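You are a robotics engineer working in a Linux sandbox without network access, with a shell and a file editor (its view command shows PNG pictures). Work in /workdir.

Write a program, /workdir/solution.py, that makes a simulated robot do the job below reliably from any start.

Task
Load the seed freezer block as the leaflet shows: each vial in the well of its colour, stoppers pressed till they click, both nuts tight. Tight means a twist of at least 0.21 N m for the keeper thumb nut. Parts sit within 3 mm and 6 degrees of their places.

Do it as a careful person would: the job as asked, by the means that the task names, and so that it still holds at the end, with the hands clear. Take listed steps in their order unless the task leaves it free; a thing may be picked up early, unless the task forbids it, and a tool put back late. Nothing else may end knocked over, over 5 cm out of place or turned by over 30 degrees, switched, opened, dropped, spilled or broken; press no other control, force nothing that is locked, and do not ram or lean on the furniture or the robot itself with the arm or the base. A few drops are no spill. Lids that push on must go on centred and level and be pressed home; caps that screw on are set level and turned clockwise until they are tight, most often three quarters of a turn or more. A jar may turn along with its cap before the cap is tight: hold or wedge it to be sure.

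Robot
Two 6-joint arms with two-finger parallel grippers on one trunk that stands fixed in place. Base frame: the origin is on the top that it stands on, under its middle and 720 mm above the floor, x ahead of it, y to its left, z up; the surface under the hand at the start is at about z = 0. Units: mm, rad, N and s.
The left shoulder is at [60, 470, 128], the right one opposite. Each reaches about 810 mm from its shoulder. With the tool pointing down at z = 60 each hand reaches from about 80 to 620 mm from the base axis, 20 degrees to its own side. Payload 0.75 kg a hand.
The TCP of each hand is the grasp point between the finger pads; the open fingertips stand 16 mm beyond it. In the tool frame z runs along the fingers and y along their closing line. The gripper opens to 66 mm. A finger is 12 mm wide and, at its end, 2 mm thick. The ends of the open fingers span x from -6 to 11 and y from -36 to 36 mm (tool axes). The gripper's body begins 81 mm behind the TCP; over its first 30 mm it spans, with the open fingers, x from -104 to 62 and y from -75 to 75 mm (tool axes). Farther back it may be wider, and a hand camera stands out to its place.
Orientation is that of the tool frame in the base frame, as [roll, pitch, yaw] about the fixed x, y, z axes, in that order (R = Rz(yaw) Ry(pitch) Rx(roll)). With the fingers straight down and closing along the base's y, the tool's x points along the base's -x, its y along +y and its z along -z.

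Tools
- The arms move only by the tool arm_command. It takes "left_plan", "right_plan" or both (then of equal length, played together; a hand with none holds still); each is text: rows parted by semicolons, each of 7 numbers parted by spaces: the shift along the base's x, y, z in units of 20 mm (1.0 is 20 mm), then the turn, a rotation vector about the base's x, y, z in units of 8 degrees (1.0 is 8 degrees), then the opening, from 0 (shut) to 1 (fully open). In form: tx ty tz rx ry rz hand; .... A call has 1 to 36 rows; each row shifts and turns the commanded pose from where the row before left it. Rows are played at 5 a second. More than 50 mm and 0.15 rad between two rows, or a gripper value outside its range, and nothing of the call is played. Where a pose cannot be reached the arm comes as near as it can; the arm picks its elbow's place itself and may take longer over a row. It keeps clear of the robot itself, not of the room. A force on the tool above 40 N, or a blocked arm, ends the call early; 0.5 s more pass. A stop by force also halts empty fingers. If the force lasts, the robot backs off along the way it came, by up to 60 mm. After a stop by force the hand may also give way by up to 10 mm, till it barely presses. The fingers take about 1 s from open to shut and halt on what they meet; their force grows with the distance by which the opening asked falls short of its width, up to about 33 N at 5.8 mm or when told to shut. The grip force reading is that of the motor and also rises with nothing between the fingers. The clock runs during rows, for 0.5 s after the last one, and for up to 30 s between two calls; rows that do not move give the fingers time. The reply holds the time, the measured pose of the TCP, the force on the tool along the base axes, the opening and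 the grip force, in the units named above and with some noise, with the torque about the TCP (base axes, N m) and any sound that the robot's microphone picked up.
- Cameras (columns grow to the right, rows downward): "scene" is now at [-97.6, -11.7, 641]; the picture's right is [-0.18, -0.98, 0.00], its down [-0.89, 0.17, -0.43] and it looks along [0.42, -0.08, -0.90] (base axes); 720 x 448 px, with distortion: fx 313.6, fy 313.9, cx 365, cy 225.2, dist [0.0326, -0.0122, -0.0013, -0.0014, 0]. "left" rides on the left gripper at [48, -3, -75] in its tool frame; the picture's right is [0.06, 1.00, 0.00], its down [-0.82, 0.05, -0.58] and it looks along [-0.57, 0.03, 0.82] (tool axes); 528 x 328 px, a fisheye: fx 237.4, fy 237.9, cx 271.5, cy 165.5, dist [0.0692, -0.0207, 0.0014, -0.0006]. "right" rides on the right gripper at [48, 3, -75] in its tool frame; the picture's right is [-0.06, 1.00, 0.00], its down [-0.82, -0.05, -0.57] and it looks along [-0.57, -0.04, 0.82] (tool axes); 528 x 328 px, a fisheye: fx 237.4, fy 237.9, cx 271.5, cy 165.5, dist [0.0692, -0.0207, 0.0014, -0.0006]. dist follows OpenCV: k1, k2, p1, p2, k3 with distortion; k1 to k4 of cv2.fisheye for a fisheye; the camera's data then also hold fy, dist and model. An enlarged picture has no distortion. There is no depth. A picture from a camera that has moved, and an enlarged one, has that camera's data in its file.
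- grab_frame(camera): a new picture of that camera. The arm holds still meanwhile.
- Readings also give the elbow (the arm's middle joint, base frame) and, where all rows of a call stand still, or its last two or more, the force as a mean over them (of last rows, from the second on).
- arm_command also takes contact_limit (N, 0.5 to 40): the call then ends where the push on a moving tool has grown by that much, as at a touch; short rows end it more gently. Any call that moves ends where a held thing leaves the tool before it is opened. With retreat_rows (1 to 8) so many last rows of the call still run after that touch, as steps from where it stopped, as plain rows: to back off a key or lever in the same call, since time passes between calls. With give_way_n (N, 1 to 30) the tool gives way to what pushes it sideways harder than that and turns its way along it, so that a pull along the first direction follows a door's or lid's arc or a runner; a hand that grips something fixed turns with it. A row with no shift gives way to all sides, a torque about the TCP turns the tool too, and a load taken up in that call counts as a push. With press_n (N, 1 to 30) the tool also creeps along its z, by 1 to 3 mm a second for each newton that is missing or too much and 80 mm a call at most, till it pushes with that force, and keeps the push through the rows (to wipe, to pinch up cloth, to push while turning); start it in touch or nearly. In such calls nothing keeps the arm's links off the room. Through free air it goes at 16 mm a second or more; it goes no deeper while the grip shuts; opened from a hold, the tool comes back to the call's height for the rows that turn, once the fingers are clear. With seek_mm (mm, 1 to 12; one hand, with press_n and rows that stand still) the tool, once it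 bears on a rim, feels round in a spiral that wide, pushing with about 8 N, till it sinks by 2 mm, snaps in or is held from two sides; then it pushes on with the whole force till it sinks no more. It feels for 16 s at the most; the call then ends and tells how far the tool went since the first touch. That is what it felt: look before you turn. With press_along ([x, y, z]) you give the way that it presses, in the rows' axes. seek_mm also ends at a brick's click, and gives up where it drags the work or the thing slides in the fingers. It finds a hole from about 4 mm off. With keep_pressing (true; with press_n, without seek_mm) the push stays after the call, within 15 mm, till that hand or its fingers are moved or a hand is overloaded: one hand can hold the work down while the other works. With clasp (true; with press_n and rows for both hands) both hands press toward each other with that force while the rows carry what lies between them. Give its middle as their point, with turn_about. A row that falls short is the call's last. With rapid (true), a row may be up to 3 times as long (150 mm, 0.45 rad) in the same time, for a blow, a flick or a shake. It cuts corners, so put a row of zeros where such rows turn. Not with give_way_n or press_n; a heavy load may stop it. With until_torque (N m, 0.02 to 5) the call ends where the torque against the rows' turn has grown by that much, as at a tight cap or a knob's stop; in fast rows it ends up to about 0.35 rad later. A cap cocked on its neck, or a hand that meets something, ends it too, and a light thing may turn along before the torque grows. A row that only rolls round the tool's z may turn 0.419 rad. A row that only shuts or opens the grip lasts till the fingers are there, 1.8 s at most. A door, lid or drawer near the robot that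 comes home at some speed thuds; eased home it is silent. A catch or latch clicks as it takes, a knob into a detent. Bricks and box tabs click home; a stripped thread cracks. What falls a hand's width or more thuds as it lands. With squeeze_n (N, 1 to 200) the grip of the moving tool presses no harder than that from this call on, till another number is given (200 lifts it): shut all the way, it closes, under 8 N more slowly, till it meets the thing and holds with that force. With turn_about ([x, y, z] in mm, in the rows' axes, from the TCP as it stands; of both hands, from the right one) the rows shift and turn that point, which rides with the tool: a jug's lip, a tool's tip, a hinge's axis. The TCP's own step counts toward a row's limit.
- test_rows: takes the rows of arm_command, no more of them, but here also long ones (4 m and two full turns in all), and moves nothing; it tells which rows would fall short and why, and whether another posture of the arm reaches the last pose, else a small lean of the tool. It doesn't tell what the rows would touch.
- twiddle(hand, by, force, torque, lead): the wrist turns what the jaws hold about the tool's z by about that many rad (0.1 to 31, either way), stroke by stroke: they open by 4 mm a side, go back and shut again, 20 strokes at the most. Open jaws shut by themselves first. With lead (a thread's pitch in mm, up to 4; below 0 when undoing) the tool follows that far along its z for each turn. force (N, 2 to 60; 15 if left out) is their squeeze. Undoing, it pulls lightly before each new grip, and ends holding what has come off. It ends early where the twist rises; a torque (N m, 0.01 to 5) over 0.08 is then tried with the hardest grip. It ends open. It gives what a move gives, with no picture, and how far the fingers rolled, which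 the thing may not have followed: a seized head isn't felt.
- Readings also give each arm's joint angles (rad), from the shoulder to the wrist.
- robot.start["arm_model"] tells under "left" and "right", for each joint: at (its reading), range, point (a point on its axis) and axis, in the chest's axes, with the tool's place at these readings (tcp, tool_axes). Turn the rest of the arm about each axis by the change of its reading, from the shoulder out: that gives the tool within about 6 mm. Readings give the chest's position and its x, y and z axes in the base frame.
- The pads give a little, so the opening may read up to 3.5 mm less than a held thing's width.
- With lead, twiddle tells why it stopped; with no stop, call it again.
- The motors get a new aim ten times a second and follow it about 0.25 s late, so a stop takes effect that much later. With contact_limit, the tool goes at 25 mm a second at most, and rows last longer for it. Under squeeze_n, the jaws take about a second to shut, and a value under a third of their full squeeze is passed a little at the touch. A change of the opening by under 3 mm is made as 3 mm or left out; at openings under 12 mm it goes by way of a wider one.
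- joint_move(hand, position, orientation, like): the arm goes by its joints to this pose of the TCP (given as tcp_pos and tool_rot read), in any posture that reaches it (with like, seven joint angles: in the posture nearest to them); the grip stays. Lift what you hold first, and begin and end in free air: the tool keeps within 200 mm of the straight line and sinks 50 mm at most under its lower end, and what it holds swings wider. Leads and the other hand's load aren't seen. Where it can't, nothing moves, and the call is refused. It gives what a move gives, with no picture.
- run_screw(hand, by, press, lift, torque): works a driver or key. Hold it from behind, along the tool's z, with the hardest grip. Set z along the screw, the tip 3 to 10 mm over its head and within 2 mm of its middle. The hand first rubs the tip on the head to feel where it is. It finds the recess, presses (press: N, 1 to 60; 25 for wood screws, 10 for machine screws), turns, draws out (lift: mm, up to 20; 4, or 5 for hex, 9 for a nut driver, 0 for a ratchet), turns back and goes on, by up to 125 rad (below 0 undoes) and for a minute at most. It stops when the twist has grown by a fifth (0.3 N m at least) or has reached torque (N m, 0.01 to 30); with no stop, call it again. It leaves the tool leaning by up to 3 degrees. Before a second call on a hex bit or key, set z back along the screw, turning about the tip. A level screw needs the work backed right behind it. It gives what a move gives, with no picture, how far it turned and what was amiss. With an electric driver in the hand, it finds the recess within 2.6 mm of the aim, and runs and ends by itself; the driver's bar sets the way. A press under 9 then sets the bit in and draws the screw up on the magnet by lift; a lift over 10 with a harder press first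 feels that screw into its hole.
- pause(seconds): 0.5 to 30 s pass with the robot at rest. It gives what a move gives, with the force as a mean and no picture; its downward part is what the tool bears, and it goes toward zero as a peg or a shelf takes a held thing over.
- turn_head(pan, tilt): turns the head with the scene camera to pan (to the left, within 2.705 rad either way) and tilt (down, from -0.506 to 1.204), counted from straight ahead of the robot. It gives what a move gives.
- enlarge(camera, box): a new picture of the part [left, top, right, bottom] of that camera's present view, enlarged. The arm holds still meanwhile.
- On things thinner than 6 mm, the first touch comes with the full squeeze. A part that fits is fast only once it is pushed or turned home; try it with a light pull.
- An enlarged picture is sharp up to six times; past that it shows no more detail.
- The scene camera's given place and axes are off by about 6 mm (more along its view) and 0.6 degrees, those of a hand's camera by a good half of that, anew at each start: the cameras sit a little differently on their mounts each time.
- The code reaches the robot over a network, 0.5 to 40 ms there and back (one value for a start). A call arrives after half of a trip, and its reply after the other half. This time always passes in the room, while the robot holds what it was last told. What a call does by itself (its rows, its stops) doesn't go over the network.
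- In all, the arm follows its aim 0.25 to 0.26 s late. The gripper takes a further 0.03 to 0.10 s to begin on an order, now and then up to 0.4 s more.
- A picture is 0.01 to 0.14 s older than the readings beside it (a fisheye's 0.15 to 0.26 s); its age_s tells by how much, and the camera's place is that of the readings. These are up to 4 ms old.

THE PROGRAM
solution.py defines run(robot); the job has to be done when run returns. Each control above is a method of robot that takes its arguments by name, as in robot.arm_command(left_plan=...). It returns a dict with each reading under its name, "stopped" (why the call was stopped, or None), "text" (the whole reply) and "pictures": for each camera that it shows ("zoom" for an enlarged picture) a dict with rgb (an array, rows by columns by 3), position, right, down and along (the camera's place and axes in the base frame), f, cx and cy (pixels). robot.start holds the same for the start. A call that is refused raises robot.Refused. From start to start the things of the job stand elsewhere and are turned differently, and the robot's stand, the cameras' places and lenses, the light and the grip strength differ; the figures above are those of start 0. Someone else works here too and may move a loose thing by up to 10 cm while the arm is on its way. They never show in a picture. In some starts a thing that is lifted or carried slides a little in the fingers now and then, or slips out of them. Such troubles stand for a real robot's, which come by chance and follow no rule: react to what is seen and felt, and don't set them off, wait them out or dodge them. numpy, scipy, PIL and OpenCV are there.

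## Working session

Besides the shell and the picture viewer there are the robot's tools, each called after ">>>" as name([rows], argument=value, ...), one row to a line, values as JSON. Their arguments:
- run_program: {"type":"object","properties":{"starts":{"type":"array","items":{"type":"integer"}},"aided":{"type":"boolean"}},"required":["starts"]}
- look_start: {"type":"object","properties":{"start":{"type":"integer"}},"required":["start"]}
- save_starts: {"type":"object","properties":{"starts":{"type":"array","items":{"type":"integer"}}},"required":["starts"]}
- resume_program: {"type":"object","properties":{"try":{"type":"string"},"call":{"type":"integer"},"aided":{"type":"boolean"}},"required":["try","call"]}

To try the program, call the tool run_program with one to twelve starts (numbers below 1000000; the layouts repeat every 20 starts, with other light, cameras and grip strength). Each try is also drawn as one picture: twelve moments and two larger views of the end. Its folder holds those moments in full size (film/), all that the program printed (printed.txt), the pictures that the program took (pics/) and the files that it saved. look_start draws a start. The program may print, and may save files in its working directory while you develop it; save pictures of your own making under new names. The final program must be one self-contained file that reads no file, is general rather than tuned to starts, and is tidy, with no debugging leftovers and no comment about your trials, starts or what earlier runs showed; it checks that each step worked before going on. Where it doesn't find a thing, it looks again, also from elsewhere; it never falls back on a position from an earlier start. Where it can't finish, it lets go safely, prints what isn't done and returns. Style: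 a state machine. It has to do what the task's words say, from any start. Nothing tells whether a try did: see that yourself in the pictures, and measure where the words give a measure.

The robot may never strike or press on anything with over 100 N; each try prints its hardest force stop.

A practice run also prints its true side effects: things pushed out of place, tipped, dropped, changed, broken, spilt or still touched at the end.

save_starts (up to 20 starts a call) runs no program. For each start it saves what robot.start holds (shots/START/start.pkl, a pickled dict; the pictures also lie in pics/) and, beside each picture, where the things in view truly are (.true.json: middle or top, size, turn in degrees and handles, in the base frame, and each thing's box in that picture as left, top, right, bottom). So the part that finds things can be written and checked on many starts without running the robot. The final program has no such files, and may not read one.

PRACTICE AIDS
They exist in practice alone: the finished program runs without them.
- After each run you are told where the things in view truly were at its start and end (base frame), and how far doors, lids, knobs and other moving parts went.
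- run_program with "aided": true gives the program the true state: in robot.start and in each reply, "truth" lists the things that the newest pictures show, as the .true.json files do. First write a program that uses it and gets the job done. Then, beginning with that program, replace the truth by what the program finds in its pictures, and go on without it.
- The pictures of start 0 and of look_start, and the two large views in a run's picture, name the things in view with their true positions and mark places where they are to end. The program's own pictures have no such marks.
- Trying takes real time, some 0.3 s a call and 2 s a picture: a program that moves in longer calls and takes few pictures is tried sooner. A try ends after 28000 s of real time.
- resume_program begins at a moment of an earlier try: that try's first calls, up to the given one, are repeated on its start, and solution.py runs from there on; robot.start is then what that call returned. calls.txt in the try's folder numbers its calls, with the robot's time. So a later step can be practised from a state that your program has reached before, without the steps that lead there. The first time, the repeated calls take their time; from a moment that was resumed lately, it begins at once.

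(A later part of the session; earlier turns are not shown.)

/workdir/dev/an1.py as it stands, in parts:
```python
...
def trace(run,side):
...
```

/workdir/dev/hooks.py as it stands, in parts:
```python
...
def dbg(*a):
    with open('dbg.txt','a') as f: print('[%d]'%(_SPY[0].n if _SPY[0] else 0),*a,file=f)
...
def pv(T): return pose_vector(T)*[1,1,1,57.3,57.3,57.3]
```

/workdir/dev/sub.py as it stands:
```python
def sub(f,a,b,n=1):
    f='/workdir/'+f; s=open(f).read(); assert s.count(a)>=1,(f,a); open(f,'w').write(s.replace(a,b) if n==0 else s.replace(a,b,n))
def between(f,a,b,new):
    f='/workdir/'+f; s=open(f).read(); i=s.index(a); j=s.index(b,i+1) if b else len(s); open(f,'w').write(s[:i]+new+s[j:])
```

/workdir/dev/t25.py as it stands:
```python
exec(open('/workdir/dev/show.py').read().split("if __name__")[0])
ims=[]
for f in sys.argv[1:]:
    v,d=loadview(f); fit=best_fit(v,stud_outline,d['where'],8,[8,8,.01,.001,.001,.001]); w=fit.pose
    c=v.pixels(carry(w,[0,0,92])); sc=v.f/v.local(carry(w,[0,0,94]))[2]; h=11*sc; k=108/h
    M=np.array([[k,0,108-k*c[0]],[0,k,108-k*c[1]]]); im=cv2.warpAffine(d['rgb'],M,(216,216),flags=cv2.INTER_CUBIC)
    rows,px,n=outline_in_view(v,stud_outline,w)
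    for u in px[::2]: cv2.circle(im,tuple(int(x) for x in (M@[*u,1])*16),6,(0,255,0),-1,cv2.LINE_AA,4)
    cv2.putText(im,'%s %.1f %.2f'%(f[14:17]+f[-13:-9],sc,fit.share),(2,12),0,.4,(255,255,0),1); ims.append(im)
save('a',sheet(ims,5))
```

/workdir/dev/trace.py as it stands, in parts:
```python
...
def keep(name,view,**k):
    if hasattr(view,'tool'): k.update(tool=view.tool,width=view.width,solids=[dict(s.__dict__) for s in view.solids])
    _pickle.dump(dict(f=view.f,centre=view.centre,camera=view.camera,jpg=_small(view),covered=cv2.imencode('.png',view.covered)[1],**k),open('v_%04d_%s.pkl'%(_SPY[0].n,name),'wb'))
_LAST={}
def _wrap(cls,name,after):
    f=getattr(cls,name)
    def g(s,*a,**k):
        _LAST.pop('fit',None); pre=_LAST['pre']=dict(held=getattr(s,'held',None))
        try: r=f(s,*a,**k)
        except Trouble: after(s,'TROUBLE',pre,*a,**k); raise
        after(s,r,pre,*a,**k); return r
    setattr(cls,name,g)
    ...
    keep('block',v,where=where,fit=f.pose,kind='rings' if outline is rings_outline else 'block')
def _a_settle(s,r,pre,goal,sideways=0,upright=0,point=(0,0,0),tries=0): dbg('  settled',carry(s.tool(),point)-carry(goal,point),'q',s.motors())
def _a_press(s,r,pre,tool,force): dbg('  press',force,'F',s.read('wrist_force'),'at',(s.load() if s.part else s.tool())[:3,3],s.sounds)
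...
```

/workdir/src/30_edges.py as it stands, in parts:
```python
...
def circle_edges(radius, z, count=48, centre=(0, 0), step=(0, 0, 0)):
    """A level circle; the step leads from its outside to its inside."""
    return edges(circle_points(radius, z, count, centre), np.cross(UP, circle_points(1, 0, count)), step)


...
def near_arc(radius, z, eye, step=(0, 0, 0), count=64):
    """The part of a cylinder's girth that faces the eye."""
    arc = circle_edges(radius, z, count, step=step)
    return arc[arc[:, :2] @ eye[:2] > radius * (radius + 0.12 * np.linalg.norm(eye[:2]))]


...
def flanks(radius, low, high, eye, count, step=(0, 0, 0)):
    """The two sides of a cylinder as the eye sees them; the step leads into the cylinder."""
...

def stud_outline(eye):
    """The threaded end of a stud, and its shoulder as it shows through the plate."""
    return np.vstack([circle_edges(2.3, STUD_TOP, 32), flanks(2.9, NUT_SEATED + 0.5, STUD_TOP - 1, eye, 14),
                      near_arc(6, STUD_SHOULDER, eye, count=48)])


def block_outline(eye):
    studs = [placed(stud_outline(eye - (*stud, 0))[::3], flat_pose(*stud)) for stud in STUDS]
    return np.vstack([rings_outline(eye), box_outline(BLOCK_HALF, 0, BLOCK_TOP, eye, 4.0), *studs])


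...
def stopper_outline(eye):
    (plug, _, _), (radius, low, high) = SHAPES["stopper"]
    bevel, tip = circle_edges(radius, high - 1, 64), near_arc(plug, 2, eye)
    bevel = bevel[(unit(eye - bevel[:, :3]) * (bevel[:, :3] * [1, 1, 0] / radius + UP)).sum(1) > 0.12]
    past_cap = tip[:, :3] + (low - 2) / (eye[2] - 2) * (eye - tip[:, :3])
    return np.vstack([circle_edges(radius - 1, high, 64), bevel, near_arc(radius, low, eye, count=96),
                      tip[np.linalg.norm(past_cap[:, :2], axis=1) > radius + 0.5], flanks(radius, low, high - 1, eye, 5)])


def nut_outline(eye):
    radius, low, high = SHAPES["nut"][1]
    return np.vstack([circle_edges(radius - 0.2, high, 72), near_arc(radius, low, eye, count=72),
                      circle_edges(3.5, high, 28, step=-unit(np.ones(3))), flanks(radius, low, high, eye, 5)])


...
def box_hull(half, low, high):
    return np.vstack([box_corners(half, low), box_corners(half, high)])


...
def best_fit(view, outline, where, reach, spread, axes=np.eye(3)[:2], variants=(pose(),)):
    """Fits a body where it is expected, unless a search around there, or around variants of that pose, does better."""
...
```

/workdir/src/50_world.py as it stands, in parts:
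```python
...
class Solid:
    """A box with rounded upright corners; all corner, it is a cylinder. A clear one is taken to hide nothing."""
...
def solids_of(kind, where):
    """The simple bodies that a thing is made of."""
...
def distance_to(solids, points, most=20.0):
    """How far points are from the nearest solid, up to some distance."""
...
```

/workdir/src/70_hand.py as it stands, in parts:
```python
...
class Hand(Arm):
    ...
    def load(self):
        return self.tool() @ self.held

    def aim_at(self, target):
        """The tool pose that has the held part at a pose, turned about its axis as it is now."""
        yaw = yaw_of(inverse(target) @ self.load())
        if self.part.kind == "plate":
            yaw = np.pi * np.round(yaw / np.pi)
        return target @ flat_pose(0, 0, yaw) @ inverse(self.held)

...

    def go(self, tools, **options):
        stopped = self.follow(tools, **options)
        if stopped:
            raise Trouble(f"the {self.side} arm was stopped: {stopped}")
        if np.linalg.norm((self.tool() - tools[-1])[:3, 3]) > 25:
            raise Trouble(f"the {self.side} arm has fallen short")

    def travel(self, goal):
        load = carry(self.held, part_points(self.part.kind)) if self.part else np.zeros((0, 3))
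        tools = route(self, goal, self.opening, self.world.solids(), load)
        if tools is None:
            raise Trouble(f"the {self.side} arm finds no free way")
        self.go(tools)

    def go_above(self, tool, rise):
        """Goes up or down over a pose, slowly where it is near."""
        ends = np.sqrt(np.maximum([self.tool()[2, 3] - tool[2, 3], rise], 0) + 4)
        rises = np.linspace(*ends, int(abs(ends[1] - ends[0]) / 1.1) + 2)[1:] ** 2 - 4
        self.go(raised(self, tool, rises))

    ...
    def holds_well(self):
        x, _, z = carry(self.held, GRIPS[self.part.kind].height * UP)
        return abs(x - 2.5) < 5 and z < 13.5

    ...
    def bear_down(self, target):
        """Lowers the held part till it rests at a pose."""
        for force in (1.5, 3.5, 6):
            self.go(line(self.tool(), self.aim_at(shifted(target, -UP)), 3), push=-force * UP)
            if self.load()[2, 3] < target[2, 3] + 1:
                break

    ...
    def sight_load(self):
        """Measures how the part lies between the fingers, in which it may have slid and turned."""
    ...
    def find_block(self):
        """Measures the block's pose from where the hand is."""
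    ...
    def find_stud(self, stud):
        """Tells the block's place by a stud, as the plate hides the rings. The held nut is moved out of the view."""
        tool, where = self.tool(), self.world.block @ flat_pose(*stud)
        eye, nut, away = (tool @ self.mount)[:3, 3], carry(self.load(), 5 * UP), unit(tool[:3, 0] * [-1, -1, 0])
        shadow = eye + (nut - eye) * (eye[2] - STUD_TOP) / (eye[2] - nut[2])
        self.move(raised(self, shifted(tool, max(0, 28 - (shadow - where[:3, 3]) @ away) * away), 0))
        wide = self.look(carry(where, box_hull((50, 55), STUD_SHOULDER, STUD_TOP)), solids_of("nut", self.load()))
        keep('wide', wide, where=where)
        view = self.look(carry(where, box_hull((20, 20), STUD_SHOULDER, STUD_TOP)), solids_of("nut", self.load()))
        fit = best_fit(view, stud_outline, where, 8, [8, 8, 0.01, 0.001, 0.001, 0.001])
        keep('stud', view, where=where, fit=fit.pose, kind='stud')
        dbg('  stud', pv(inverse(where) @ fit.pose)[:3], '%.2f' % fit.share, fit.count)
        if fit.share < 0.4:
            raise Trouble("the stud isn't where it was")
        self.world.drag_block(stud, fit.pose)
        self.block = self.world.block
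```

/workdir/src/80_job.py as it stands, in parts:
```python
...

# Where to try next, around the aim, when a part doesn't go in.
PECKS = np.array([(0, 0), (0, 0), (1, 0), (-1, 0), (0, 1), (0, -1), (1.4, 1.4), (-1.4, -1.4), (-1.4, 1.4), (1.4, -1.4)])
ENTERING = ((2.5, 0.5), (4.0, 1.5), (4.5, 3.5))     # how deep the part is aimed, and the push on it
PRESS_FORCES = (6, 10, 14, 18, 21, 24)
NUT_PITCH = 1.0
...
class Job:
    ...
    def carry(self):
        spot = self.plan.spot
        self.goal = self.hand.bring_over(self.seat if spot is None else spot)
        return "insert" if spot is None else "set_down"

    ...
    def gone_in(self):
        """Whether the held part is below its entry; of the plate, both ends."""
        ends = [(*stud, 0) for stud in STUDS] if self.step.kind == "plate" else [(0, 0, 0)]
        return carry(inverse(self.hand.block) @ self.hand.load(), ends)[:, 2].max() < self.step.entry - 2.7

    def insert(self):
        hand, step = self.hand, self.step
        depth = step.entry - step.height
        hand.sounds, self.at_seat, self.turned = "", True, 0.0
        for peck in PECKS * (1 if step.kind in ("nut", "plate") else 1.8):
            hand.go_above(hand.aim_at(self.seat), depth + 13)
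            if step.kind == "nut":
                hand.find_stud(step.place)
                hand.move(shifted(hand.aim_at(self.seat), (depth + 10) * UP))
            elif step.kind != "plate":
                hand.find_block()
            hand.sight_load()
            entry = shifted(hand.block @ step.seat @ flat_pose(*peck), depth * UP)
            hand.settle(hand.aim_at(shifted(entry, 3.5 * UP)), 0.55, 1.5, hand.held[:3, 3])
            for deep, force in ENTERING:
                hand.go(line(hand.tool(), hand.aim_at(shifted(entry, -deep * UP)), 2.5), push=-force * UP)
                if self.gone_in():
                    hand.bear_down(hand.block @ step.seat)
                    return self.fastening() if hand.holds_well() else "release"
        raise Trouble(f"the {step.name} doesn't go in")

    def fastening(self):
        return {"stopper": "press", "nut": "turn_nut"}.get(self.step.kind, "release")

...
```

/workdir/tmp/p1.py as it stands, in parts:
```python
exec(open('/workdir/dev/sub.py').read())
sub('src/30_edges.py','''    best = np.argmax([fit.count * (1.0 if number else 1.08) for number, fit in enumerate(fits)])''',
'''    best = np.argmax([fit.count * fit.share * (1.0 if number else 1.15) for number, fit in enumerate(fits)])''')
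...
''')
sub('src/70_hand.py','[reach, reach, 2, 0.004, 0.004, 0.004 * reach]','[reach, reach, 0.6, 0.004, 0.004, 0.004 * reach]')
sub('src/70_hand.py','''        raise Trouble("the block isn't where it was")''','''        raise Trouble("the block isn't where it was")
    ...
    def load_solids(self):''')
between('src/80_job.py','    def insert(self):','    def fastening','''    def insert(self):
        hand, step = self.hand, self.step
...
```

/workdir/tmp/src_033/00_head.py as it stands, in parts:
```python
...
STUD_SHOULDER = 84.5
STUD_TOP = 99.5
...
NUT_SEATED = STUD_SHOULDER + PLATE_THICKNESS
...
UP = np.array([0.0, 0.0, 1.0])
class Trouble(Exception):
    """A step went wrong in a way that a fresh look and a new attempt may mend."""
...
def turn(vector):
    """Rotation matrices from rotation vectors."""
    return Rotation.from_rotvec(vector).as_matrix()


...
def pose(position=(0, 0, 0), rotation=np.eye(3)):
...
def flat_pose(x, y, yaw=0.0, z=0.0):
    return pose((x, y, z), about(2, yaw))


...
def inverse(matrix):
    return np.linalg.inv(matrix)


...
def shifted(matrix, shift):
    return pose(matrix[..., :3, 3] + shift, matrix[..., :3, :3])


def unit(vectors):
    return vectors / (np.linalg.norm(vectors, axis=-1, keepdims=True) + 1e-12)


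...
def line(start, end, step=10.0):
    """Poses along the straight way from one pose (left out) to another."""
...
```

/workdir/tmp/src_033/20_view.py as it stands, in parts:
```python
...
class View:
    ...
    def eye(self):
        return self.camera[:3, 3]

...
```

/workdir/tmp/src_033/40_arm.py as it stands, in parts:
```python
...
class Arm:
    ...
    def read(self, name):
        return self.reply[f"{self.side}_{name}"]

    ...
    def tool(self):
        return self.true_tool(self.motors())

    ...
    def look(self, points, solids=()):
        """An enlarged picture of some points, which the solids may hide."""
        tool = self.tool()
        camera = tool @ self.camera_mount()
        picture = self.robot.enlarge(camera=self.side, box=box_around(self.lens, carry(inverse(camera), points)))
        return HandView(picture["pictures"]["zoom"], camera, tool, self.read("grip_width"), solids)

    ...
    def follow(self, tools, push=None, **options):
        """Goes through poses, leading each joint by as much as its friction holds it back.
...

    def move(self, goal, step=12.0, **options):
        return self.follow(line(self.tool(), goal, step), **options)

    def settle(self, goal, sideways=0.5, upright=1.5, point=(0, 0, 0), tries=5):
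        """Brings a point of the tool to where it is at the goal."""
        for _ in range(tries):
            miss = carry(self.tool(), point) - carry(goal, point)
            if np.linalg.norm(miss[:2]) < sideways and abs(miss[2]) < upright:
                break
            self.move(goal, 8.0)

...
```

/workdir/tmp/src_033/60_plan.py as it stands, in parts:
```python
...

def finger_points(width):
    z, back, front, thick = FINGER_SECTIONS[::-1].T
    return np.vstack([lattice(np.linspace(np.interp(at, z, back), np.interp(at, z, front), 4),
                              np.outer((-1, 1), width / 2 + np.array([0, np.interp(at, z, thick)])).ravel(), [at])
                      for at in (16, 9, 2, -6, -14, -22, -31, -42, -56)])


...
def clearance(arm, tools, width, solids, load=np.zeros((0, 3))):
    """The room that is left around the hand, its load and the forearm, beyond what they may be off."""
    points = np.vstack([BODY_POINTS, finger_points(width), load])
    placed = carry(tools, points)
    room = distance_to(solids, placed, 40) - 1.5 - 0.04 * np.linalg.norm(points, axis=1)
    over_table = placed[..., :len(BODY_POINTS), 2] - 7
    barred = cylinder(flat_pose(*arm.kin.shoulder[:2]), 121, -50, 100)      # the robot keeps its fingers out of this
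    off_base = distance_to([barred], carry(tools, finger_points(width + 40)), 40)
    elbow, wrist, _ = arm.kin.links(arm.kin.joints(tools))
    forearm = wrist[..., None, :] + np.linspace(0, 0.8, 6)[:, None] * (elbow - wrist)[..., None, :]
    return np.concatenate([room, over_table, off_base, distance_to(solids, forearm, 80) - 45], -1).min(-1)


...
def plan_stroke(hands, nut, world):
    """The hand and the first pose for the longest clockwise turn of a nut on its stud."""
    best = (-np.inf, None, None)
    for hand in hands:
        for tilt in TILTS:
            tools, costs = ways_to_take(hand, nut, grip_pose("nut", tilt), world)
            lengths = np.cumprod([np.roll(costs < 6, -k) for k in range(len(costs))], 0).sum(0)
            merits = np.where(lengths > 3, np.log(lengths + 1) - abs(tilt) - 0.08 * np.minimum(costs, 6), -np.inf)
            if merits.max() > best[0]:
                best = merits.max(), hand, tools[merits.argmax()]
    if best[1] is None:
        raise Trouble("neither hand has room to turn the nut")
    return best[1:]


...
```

```bash
cd /workdir
cat > tmp/p2.py <<'EOF'
exec(open('/workdir/dev/sub.py').read())
between('src/30_edges.py','def stud_outline(eye):','def block_outline','''def bevel_edges(radius, z, eye, count):
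    """The part of a 45 degree bevel's lower rim that the eye sees."""
    rim = circle_edges(radius, z, count)
    return rim[(unit(eye - rim[:, :3]) * (rim[:, :3] * [1, 1, 0] / radius + UP)).sum(1) > 0.1]


def stud_outline(eye):
    """The threaded end of a stud, and its shoulder as it shows through the plate."""
    bevel, sides = bevel_edges(2.7, STUD_TOP - 0.8, eye, 32), int(3 + 30 * np.linalg.norm(unit(eye - STUD_TOP * UP)[:2]))
    return np.vstack([circle_edges(2, STUD_TOP, 32), bevel[bevel[:, :2] @ eye[:2] < 0],
                      flanks(2.95, NUT_SEATED + 0.5, STUD_TOP - 1.5, eye, sides), near_arc(5.6, STUD_SHOULDER, eye, count=40)])


''')
between('src/30_edges.py','    bevel, tip = circle_edges','def nut_outline','''    tip = near_arc(plug, 2, eye)
    past_cap = tip[:, :3] + (low - 2) / (eye[2] - 2) * (eye - tip[:, :3])
    return np.vstack([circle_edges(radius - 1, high, 64), bevel_edges(radius, high - 1, eye, 64),
                      near_arc(radius, low, eye, count=96), flanks(radius, low, high - 1, eye, 5),
                      tip[np.linalg.norm(past_cap[:, :2], axis=1) > radius + 0.5]])


''')
between('src/70_hand.py','        wide = self.look','        self.world.drag_block','''        view = self.look(carry(where, box_hull((24, 24), STUD_SHOULDER, STUD_TOP)), solids_of("nut", self.load()))
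        fit = best_fit(view, stud_outline, where, 12, [12, 12, 0.5, 0.001, 0.001, 0.001])
        if fit.share < 0.55:
            raise Trouble("the stud isn't where it was")
''')
between('src/70_hand.py','    def go(self, tools','    def travel','')
sub('src/40_arm.py','''    def move(self, goal, step=12.0, **options):
        return self.follow(line(self.tool(), goal, step), **options)
''','''    def go(self, tools, **options):
        """Follows poses to their end."""
        stopped = self.follow(tools, **options)
        if stopped:
            raise Trouble(f"the {self.side} arm was stopped by a force")
        if np.linalg.norm((self.tool() - tools[-1])[:3, 3]) > 25:
            raise Trouble(f"the {self.side} arm has fallen short")

    def move(self, goal, step=8.0, **options):
        self.go(line(self.tool(), goal, step), **options)
''')
sub('src/40_arm.py','self.move(goal, 8.0)','self.move(goal)')
sub('src/70_hand.py','''self.go(line(self.tool(), self.aim_at(shifted(target, -UP)), 3), push=-force * UP)
            if self.load()[2, 3] < target[2, 3] + 1:''','''self.move(self.aim_at(shifted(target, -UP)), 3, push=-force * UP)
            if self.load()[2, 3] < target[2, 3] + 1.3:''')
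sub('src/60_plan.py','''def finger_points''','''BODY_SOLIDS = [Solid(pose((-21, 0, 0)), (83, 75), -200, -81), Solid(pose((50, 0, 0)), (20, 22), -81, -60)]


def finger_points''')
sub('src/60_plan.py',']))\n\n\nBODY_SOLIDS',']))\nBODY_SOLIDS') if ']))\n\n\nBODY_SOLIDS' in open('src/60_plan.py').read() else sub('src/60_plan.py','])\n\n\nBODY_SOLIDS','])\nBODY_SOLIDS')
sub('src/60_plan.py','''    over_table = placed''','''    tips = [carry(solid.pose, solid.core * UP) for solid in solids if 0 < solid.corner < 7]     # too thin for the points
    off_tips = distance_to(BODY_SOLIDS, carry(inverse(tools), np.reshape(tips, (-1, 3))), 46) - 6
    over_table = placed''')
sub('src/60_plan.py','[room, over_table,','[room, off_tips, over_table,')
sub('src/60_plan.py','- 0.08 * np.minimum(costs, 6)','- 0.13 * np.minimum(costs, 6)')
between('src/80_job.py','# Where to try next','PRESS_FORCES','''# Where to try next, around the aim, when a part doesn't go in: x, y and the plate's turn.
PECKS = np.array([(0, 0, 0), (0, 0, 0), (1, 0, 0), (-1, 0, 0), (0, 1, 0), (0, -1, 0), (0, 0, 0.01), (0, 0, -0.01),
                  (1.4, 1.4, 0), (-1.4, -1.4, 0), (-1.4, 1.4, 0), (1.4, -1.4, 0)])
ENTERING = ((2.5, 0.5), (4.0, 1.5), (4.5, 3.5), (7.0, 4.0))     # how deep a part is aimed, and the push on it
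''')
between('src/80_job.py','    def insert(self):','    def fastening','''    def enters(self, entry):
        """Lowers the held part from just above a pose, pushing more and more. A nut would tilt under the last push."""
        hand = self.hand
        hand.settle(hand.aim_at(shifted(entry, 3.5 * UP)), 0.55, 1.5, hand.held[:3, 3])
        for deep, force in ENTERING[:-1] if self.step.kind == "nut" else ENTERING:
            hand.move(hand.aim_at(shifted(entry, -deep * UP)), 2.5, push=-force * UP)
            if self.gone_in():
                hand.bear_down(hand.block @ self.step.seat)
                hand.sight_load()
                return self.gone_in()
        return False

    def insert(self):
        hand, step = self.hand, self.step
        depth = step.entry - step.height
        hand.sounds, self.at_seat, self.turned = "", True, 0.0
        for peck in PECKS * (1 if step.kind in ("nut", "plate") else 1.8):
            hand.go_above(hand.aim_at(self.seat), depth + 13)
            if step.kind == "nut":
                hand.find_stud(step.place)
                hand.move(shifted(hand.aim_at(self.seat), (depth + 10) * UP))
            elif step.kind != "plate":
                hand.find_block()
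            hand.sight_load()
            if self.enters(hand.block @ step.seat @ flat_pose(*peck, depth)):
                return self.fastening() if hand.holds_well() else "release"
        raise Trouble(f"the {step.name} doesn't go in")

''')
sub('dev/trace.py','''def _a_settle''','''def _a_stud(s,r,pre,stud):
    if 'fit' not in _LAST: return
    v,f,where=_LAST['fit']; dbg('  stud',pv(inverse(where)@f.pose)[:3],'%.2f'%f.share,f.count); keep('stud',v,where=where,fit=f.pose,kind='stud')
_wrap(Hand,'find_stud',_a_stud)
def _a_settle''')
EOF
python3 tmp/p2.py && ./build.sh dev/trace.py && cat dev/t8.py && python3 dev/t25.py runs/034_start*/v_*_stud.pkl && (timeout 550 python3 dev/t8.py 2 4 > tmp/t8.txt; cut -c1-220 tmp/t8.txt)
```

```text
exec(open('/workdir/dev/sv.py').read())
import time
def load_world(n):
    d=pickle.load(open('/workdir/shots/%d/start.pkl'%(n%20),'rb')); r=R(); r.start=d; arms=[Arm(r,s) for s in('left','right')]; w=World(arms)
    w.table,w.places,L=pickle.load(open('/workdir/tmp/world_%d.pkl'%n,'rb')); w.loose=[Part(k,flat_pose(*P[:2,3],yaw_of(P),P[2,3]),c) for k,P,c in L]; return arms,w
def tilt_of(g): return np.arctan2(g[0,2],-g[2,2])
def info(a,tools,costs,width,solids):
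    T=tools[costs.argmin()]; q=a.kin.joints(T); return T,'c%.1f e%.2f cl%.0f'%(costs.min(),q[2],clearance(a,T[None],width,solids)[0])
if __name__=='__main__':
  for n in [int(a) for a in sys.argv[1:]] or sorted(surveys()):
    arms,w=load_world(n); t0=time.time(); out=[]; steps=list(STEPS)
    print('==',n,'calib',[len(calibration_poses(a,w,8,np.random.default_rng(0))) for a in arms])
    while steps:
        st=steps[0]; seat=w.block@st.seat; part=w.nearest(st.name,seat[:3,3])[0]; pl=plan_clearing(arms,steps,w) or plan_step(arms,part,seat,w); part=pl.part
        if pl.hand is None: print('  NO PLAN',st.words,part.middle); w.loose.remove(part); steps.pop(0); continue
        a=pl.hand; tgt=seat if pl.spot is None else pl.spot; so=w.solids(without=[part]); g=GRIPS[part.kind]
        T1,i1=info(a,*ways_to_take(a,part,pl.grip,w),g.opening,so); T2,i2=info(a,*ways_to_put(a,part,tgt,pl.grip,w),g.opening,so)
        H1=raised(a,T1,CARRY_HEIGHT-part.pose[2,3]); H2=raised(a,T2,CARRY_HEIGHT-tgt[2,3]); a.tool=lambda H1=H1:H1
        rt=route(a,H2,g.width,so,carry(inverse(pl.grip),part_points(part.kind)))
        if pl.cost>7 or pl.spot is not None or rt is None: print('  %-28s %s %.1f tilt %.2f take %s put %s'%(st.words,a.side,pl.cost,tilt_of(pl.grip),i1,i2),part.middle[:2].round(),'' if pl.spot is None else 'RELAY %s'%pl.spot[:2,3],'NO ROUTE' if rt is None else '')
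        if pl.spot is not None: part.pose=pl.spot; continue
        if st.kind=='nut':
            part.pose=seat; h,T=plan_stroke(arms,part,w); G=inverse(seat)@T; tools,c=ways_in(h,part,seat,G,w); print('  stroke',h.side,'tilt %.2f'%np.arccos(-T[2,2]),'len %.1f'%(np.cumprod(c<6).sum()*.131))
        w.loose.remove(part); w.seated.append(Part(st.kind,st.home,st.colour)); steps.pop(0)
    print('  %.0fs'%(time.time()-t0))
== 2 calib [8, 8]
  the keeper plate             right 3.1 tilt 0.00 take c0.0 e1.16 cl31 put c0.0 e1.29 cl31 [ 485. -216.] RELAY [174. -12.] 
  stroke left tilt 0.30 len 2.4
  stroke left tilt 0.00 len 5.6
  4s
== 4 calib [8, 8]
  the red vial's stopper       left 17.8 tilt 0.62 take c13.8 e1.31 cl-3 put c0.8 e1.52 cl4 [604. 253.]  
  the keeper plate             left 12.1 tilt 0.52 take c6.4 e0.64 cl0 put c0.5 e1.70 cl14 [548.  52.] RELAY [150. -12.] 
  the keeper plate             right 6.0 tilt 0.42 take c0.3 e1.47 cl31 put c1.1 e0.78 cl20 [ 558. -352.] RELAY [102. 156.] 
  stroke left tilt 0.42 len 1.8
  stroke left tilt 0.00 len 5.6
  7s
```

View /workdir/tmp/a.png

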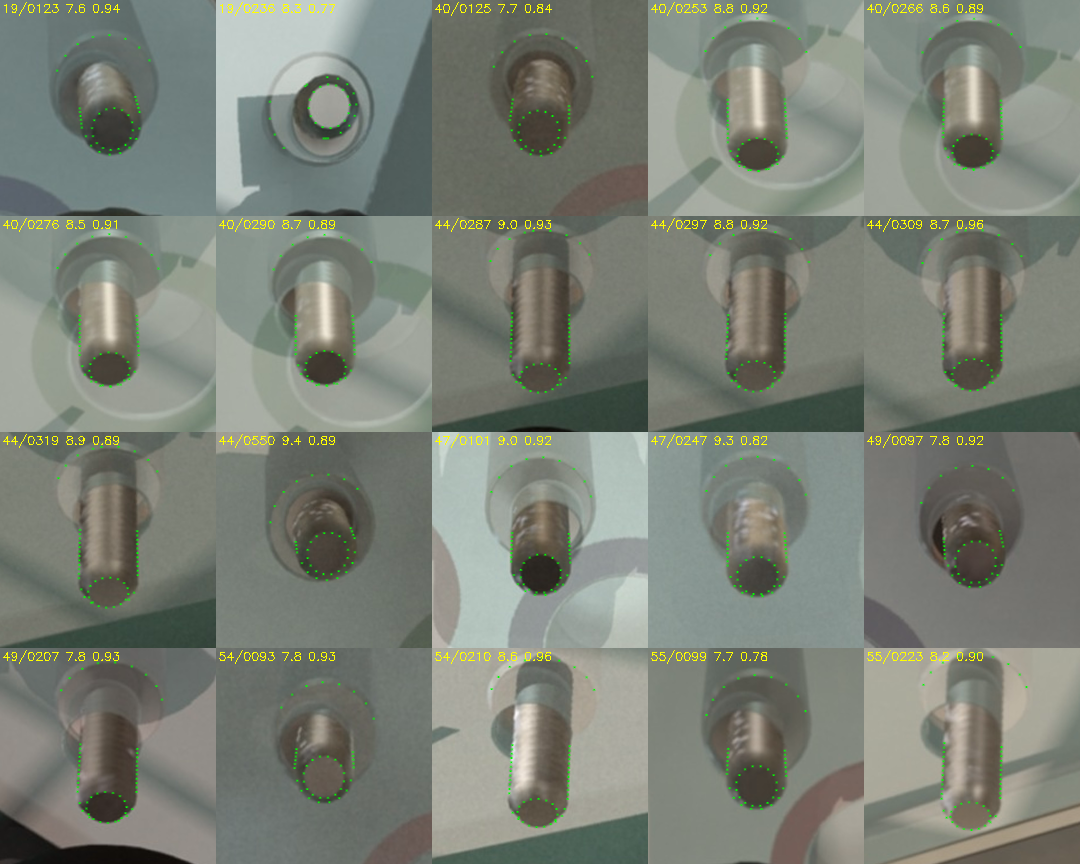

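```bash
cd /workdir && wc -l src/*.py && ls runs | tail -20
```

```text
  196 src/00_head.py
   72 src/10_kin.py
  107 src/20_view.py
   26 src/25_head.py
  258 src/30_edges.py
  180 src/40_arm.py
   54 src/45_calib.py
  135 src/50_world.py
  225 src/55_scan.py
  284 src/60_plan.py
  180 src/70_hand.py
  408 src/80_job.py
 2125 total
033_start46
033_start47
033_start48
033_start49
033_start51
033_start54
033_start55
033_start57
034_start19
034_start40
034_start42
034_start44
034_start47
034_start49
034_start54
034_start55
035_start40
035_start44
035_start49
036_start44
```

```bash
cd /workdir && cat src/00_head.py src/10_kin.py src/20_view.py
```

```text
"""Loads the seed freezer block in the order of its leaflet.

The scene camera finds the things. Each arm calibrates itself on the coloured
rings of the block, and its hand camera then guides every grasp and every fit.
A state machine (class Job) moves one part at a time and checks it in place.

Units are mm, rad, N and s. A pose is a 4 x 4 matrix in the base frame.
"""
from contextlib import contextmanager, suppress
from copy import copy
from dataclasses import dataclass
from functools import partial
from itertools import islice

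import cv2
import numpy as np
from scipy import ndimage
from scipy.spatial.transform import Rotation

# ---------------------------------------------------------------- the parts

BLOCK_HALF = np.array([127.0, 58.0])
BLOCK_TOP = 30.0
WELL_FLOOR = 10.0
RING_RADIUS = 19.5
# In the order of the leaflet; the white well takes the cartridge.
WELLS = {"purple": (-69, 24), "orange": (-23, 24), "pink": (23, 24), "white": (69, 24),
         "red": (-69, -24), "blue": (-23, -24), "yellow": (23, -24), "green": (69, -24)}
COLOURS = [colour for colour in WELLS if colour != "white"]
STUDS = ((-112.0, 0.0), (112.0, 0.0))
STUD_SHOULDER = 84.5
STUD_TOP = 99.5
VIAL_HEIGHT = 62.0
LABEL_SPAN = (19.4, 55.4)
PLATE_HALF = np.array([127.0, 39.0])
PLATE_THICKNESS = 5.0
HANDLE_HALF = np.array([35.0, 7.0])
RACK_HALF = np.array([87.0, 50.0])
RACK_TOP = 20.0
RACK_FLOOR = 6.0
LEAFLET_HALF = np.array([212.0, 155.0])
LEAFLET_LEAN = 0.28

# Round parts as stacks of cylinders: (radius, lower end, upper end).
SHAPES = {"vial": ((12.0, 0.0, VIAL_HEIGHT),),
          "cartridge": ((12.0, 0.0, 72.5),),
          "stopper": ((8.8, 0.0, 8.9), (12.7, 8.9, 19.0)),
          "nut": ((8.0, 0.0, 5.0), (14.0, 5.0, 15.0))}
HEIGHTS = {"plate": 23.0, **{kind: shape[-1][2] for kind, shape in SHAPES.items()}}


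@dataclass(frozen=True, eq=False)
class Step:
    """A part and its seat on the block."""
    kind: str
    colour: str
    place: tuple        # in the block's axes
    height: float       # of the part's underside when it has been set in
    entry: float        # the height at which it begins to go in
    words: str

    @property
    def name(self):
        return f"{self.colour} {self.kind}" if self.colour else self.kind

    @property
    def seat(self):
        return pose((*self.place, self.height))

    @property
    def home(self):
        """The part's pose in the end; a nut has then run down its stud."""
        return pose((*self.place, NUT_SEATED if self.kind == "nut" else self.height))


NUT_SEATED = STUD_SHOULDER + PLATE_THICKNESS
STEPS = ([Step("vial", colour, well, WELL_FLOOR, BLOCK_TOP, f"the {colour} vial") if colour in COLOURS
          else Step("cartridge", None, well, WELL_FLOOR, BLOCK_TOP, "the cartridge") for colour, well in WELLS.items()]
         + [Step("stopper", None, WELLS[colour], 64.5, WELL_FLOOR + VIAL_HEIGHT, f"the {colour} vial's stopper")
            for colour in COLOURS]
         + [Step("plate", None, (0, 0), STUD_SHOULDER, STUD_TOP, "the keeper plate")]
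         + [Step("nut", None, stud, 94.7, STUD_TOP, f"the {which} nut") for which, stud in zip(("first", "second"), STUDS)])

# Colours as the logarithms of red and of blue against green, in a light that gives the table this colour.
TABLE_COLOUR = np.array([76.0, 100.0, 90.0])
GREY = np.array([0.03, -0.06])
TINTS = {"purple": (0.34, 0.46), "orange": (0.61, -0.9), "pink": (0.47, 0.06), "red": (1.06, -0.18),
         "blue": (-0.35, 0.38), "yellow": (0.21, -1.3), "green": (-0.37, -0.65)}
WOOD = (0.24, -0.5)

UP = np.array([0.0, 0.0, 1.0])


class Trouble(Exception):
    """A step went wrong in a way that a fresh look and a new attempt may mend."""


# ---------------------------------------------------------------- geometry

def turn(vector):
    """Rotation matrices from rotation vectors."""
    return Rotation.from_rotvec(vector).as_matrix()


def turn_vector(matrix):
    return Rotation.from_matrix(matrix).as_rotvec()


def about(axis, angle):
    """Rotation matrices about the x (0), y (1) or z (2) axis, for any array of angles."""
    angle = np.asarray(angle, float)
    i, j = (axis + 1) % 3, (axis + 2) % 3
    matrix = np.zeros(angle.shape + (3, 3))
    matrix[..., axis, axis] = 1
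    matrix[..., i, i] = matrix[..., j, j] = np.cos(angle)
    matrix[..., j, i] = np.sin(angle)
    matrix[..., i, j] = -np.sin(angle)
    return matrix


def pose(position=(0, 0, 0), rotation=np.eye(3)):
    position, rotation = np.asarray(position, float), np.asarray(rotation, float)
    matrix = np.zeros(np.broadcast_shapes(position.shape[:-1], rotation.shape[:-2]) + (4, 4))
    matrix[..., :3, :3] = rotation
    matrix[..., :3, 3] = position
    matrix[..., 3, 3] = 1
    return matrix


def flat_pose(x, y, yaw=0.0, z=0.0):
    return pose((x, y, z), about(2, yaw))


def small_pose(six):
    """The pose of a shift followed by a rotation vector."""
    return pose(six[..., :3], turn(six[..., 3:]))


def pose_vector(matrix):
    return np.concatenate([matrix[..., :3, 3], turn_vector(matrix[..., :3, :3])], -1)


def inverse(matrix):
    return np.linalg.inv(matrix)


def carry(matrix, points):
    """Points of a body in the frame that its pose is given in."""
    return np.asarray(points, float) @ np.swapaxes(matrix[..., :3, :3], -1, -2) + (
        matrix[..., None, :3, 3] if matrix.ndim > 2 else matrix[:3, 3])


def shifted(matrix, shift):
    return pose(matrix[..., :3, 3] + shift, matrix[..., :3, :3])


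def unit(vectors):
    return vectors / (np.linalg.norm(vectors, axis=-1, keepdims=True) + 1e-12)


def wrap(angle):
    return (angle + np.pi) % (2 * np.pi) - np.pi


def yaw_of(matrix):
    return np.arctan2(matrix[1, 0], matrix[0, 0])


def lean_of(matrix):
    """The angle between a body's axis and the vertical."""
    return np.arccos(np.clip(matrix[2, 2], -1, 1))


def levelled(where):
    return flat_pose(where[0, 3], where[1, 3], yaw_of(where), where[2, 3])


def apart(one, other):
    """How far two poses are apart, seen from above."""
    return np.linalg.norm((one - other)[:2, 3])


def tool_rotation(yaw, tilt):
    """Fingers down, then tilted about their closing line to point along the heading yaw."""
    return about(2, yaw) @ about(1, np.pi - np.asarray(tilt, float))


def line(start, end, step=10.0):
    """Poses along the straight way from one pose (left out) to another."""
    shift = end[:3, 3] - start[:3, 3]
    spin = turn_vector(end[:3, :3] @ start[:3, :3].T)
    count = max(1, int(np.ceil(max(np.linalg.norm(shift), 200 * np.linalg.norm(spin)) / step)))
    share = np.arange(1, count + 1)[:, None] / count
    return pose(start[:3, 3] + share * shift, turn(share * spin) @ start[:3, :3])


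# ---------------------------------------------------------------- kinematics

class Kinematics:
    """An arm with the joints waist, shoulder, elbow, forearm roll, wrist pitch and wrist roll.

    The shoulder's angle counts from the vertical, and the elbow's from the stretched arm.
    """

    LOWEST = np.array([-2.2, -1.55, 0.45, -1.4, 0.3, -2.85])
    HIGHEST = np.array([2.2, 1.36, 2.8, 1.4, 2.12, 2.85])

    def __init__(self, model, chest):
        points = np.array(model["point"], float)
        self.shoulder = points[1] + [0, 0, chest[2]]
        self.upper = np.linalg.norm(points[3] - points[1])
        self.fore = np.linalg.norm(points[5] - points[3])
        self.hand = np.linalg.norm(np.array(model["tcp"]) - points[5])

    def links(self, q):
        """The places of the elbow and the wrist, and the pose of the tool."""
        a, b, c, d, e, f = np.moveaxis(np.asarray(q, float), -1, 0)
        waist = about(2, a)
        forearm = waist @ about(1, b + c)
        elbow = self.shoulder + self.upper * (waist @ about(1, b))[..., 2]
        wrist = elbow + self.fore * forearm[..., 2]
        tool = forearm @ about(2, d) @ about(1, e) @ about(2, f)
        return elbow, wrist, pose(wrist + self.hand * tool[..., 2], tool)

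    def tool(self, q):
        return self.links(q)[2]

    def joints(self, tool):
        """Joint angles for tool poses; a pose too far away gives a stretched elbow."""
        rotation = tool[..., :3, :3]
        x, y, z = np.moveaxis(tool[..., :3, 3] - self.hand * rotation[..., 2] - self.shoulder, -1, 0)
        a, out = np.arctan2(y, x), np.hypot(x, y)
        bend = (out ** 2 + z ** 2 - self.upper ** 2 - self.fore ** 2) / (2 * self.upper * self.fore)
        c = np.arccos(np.clip(bend, -1, 1))
        b = np.arctan2(out, z) - np.arctan2(self.fore * np.sin(c), self.upper + self.fore * np.cos(c))
        rest = np.swapaxes(about(2, a) @ about(1, b + c), -1, -2) @ rotation
        return np.stack([a, b, c, np.arctan2(rest[..., 1, 2], rest[..., 0, 2]),
                         np.arccos(np.clip(rest[..., 2, 2], -1, 1)),
                         np.arctan2(rest[..., 2, 1], -rest[..., 2, 0])], -1)

    def slack(self, q):
        """How far the joints are from the ends of their working range."""
        return np.minimum(q - self.LOWEST, self.HIGHEST - q).min(-1)

    def axes(self, q):
        """The direction of each joint's axis and a point on it."""
        q = np.asarray(q, float)
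        elbow, wrist, tool = self.links(q)
        waist = about(2, q[..., 0])
        forearm = waist @ about(1, q[..., 1] + q[..., 2])
        shoulder = np.broadcast_to(self.shoulder, wrist.shape)
        directions = [waist[..., 2], waist[..., 1], waist[..., 1], forearm[..., 2],
                      (forearm @ about(2, q[..., 3]))[..., 1], tool[..., :3, 2]]
        return np.stack(directions, -2), np.stack([shoulder, shoulder, elbow, wrist, wrist, wrist], -2)

    def torques(self, q, point, force):
        """The joint torques (N m) of a force at a point of the tool."""
        directions, points = self.axes(q)
        return (np.cross(point[..., None, :] - points, force) * directions).sum(-1) / 1000

    def weight_torques(self, q):
        elbow, wrist, tool = self.links(q)
        hand = tool[..., :3, 3] + tool[..., :3, :3] @ np.array([-15.0, 0.0, -110.0])
        return (self.torques(q, hand, -9 * UP)
                + self.torques(q, (elbow + wrist) / 2, -9 * UP) * [0, 1, 1, 0, 0, 0]
                + self.torques(q, (elbow + self.shoulder) / 2, -8 * UP) * [0, 1, 0, 0, 0, 0])


# ---------------------------------------------------------------- pictures

def camera_pose(picture):
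    axes = np.column_stack([picture["right"], picture["down"], picture["along"]])
    u, _, v = np.linalg.svd(axes)
    return pose(picture["position"], u @ v)


def lens_pixels(picture, local):
    """Where points, given in a camera's axes, lie in its whole (not enlarged) picture."""
    x, y, z = np.moveaxis(np.asarray(local, float), -1, 0)
    k, side = picture["dist"], np.hypot(x, y) + 1e-9
    if picture["model"] == "fisheye":
        angle = np.arctan2(side, z)
        scale = angle * (1 + k[0] * angle ** 2 + k[1] * angle ** 4) / side
    else:
        slope = np.minimum(side / np.maximum(z, 1e-3), 1.6)
        scale = slope * (1 + k[0] * slope ** 2 + k[1] * slope ** 4) / side
    return np.stack([picture["cx"] + picture["f"] * scale * x, picture["cy"] + picture["fy"] * scale * y], -1)


def box_around(picture, local, margin=4):
    """The part of a camera's picture that holds some points, for an enlargement."""
    pixels = lens_pixels(picture, local)
    size = np.array(picture["rgb"].shape[1::-1])
    low = np.clip(pixels.min(0) - margin, 0, size - 60)
    high = np.clip(pixels.max(0) + margin, low + 60, size)
    return [int(v) for v in (*low, *high)]


def sample(image, pixels):
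    shape = pixels.shape[:-1]
    if not pixels.size:
        return np.zeros(shape + image.shape[2:], image.dtype)
    grid = pixels.reshape(-1, shape[-1], 2).astype(np.float32)
    values = cv2.remap(image, grid[..., 0], grid[..., 1], cv2.INTER_LINEAR, borderMode=cv2.BORDER_REPLICATE)
    return values.reshape(shape + image.shape[2:])


def chroma(rgb):
    """Colour without brightness: the logarithms of red and of blue against green."""
    logs = np.log(np.asarray(rgb, np.float32) + 8)
    return np.stack([logs[..., 0] - logs[..., 1], logs[..., 2] - logs[..., 1]], -1)


class View:
    """An enlarged picture, which has no distortion, and the pose of its camera."""

    def __init__(self, picture, camera):
        self.rgb = cv2.GaussianBlur(picture["rgb"].astype(np.float32), (0, 0), 0.8)
        self.f, self.centre = picture["f"], np.array([picture["cx"], picture["cy"]]) - 0.5
        self.size = np.array(self.rgb.shape[1::-1])
        self.camera = camera
        self.covered = np.zeros(self.rgb.shape[:2], np.uint8)

    @property
    def eye(self):
        return self.camera[:3, 3]

    def local(self, points):
        return (np.asarray(points, float) - self.eye) @ self.camera[:3, :3]

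    def pixels(self, points):
        local = self.local(points)
        return self.centre + self.f * local[..., :2] / np.maximum(local[..., 2:], 1.0)

    def inside(self, pixels, margin=3):
        return ((pixels > margin) & (pixels < self.size - 1 - margin)).all(-1)

    def colours(self, points):
        return sample(self.rgb, self.pixels(points))

    def outline(self, hulls, grow=0):
        """A mask of convex bodies, each given by points of its hull."""
        mask = np.zeros_like(self.covered)
        for hull in hulls:
            if (self.local(hull)[:, 2] > 3).all():
                pixels = np.clip(self.pixels(hull), -20000, 20000)
                cv2.fillConvexPoly(mask, cv2.convexHull(pixels.round().astype(np.int32)), 1)
        return cv2.dilate(mask, np.ones((2 * grow + 1,) * 2, np.uint8)) if grow else mask

    def look_up(self, image, points, outside):
        """The values of an image of the picture's size at some points."""
        pixels = self.pixels(points)
        column, row = np.moveaxis(np.clip(pixels.round(), 0, self.size - 1).astype(np.int32), -1, 0)
        return np.where(self.inside(pixels), image[row, column], outside)

    def shows(self, points):
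        return self.look_up(self.covered, points, 1) == 0


class HandView(View):
    """A view from between the fingers, past some solids."""

    RAY = np.cumsum(np.linspace(2.5, 8, 26))[:, None, None]

    def __init__(self, picture, camera, tool, width, solids):
        super().__init__(picture, camera)
        self.tool, self.width, self.solids = tool, width, [solid for solid in solids if not solid.clear]
        self.covered = self.outline([carry(tool, hull) for hull in finger_hulls(width)], 3)

    def shows(self, points):
        between = np.abs(carry(inverse(self.tool), points)[:, 1]) < self.width / 2 + 2.5
        free = distance_to(self.solids, points + self.RAY * unit(self.eye - points), 2).min(0) > 1
        return free & np.where(between, self.inside(self.pixels(points)), super().shows(points))
```

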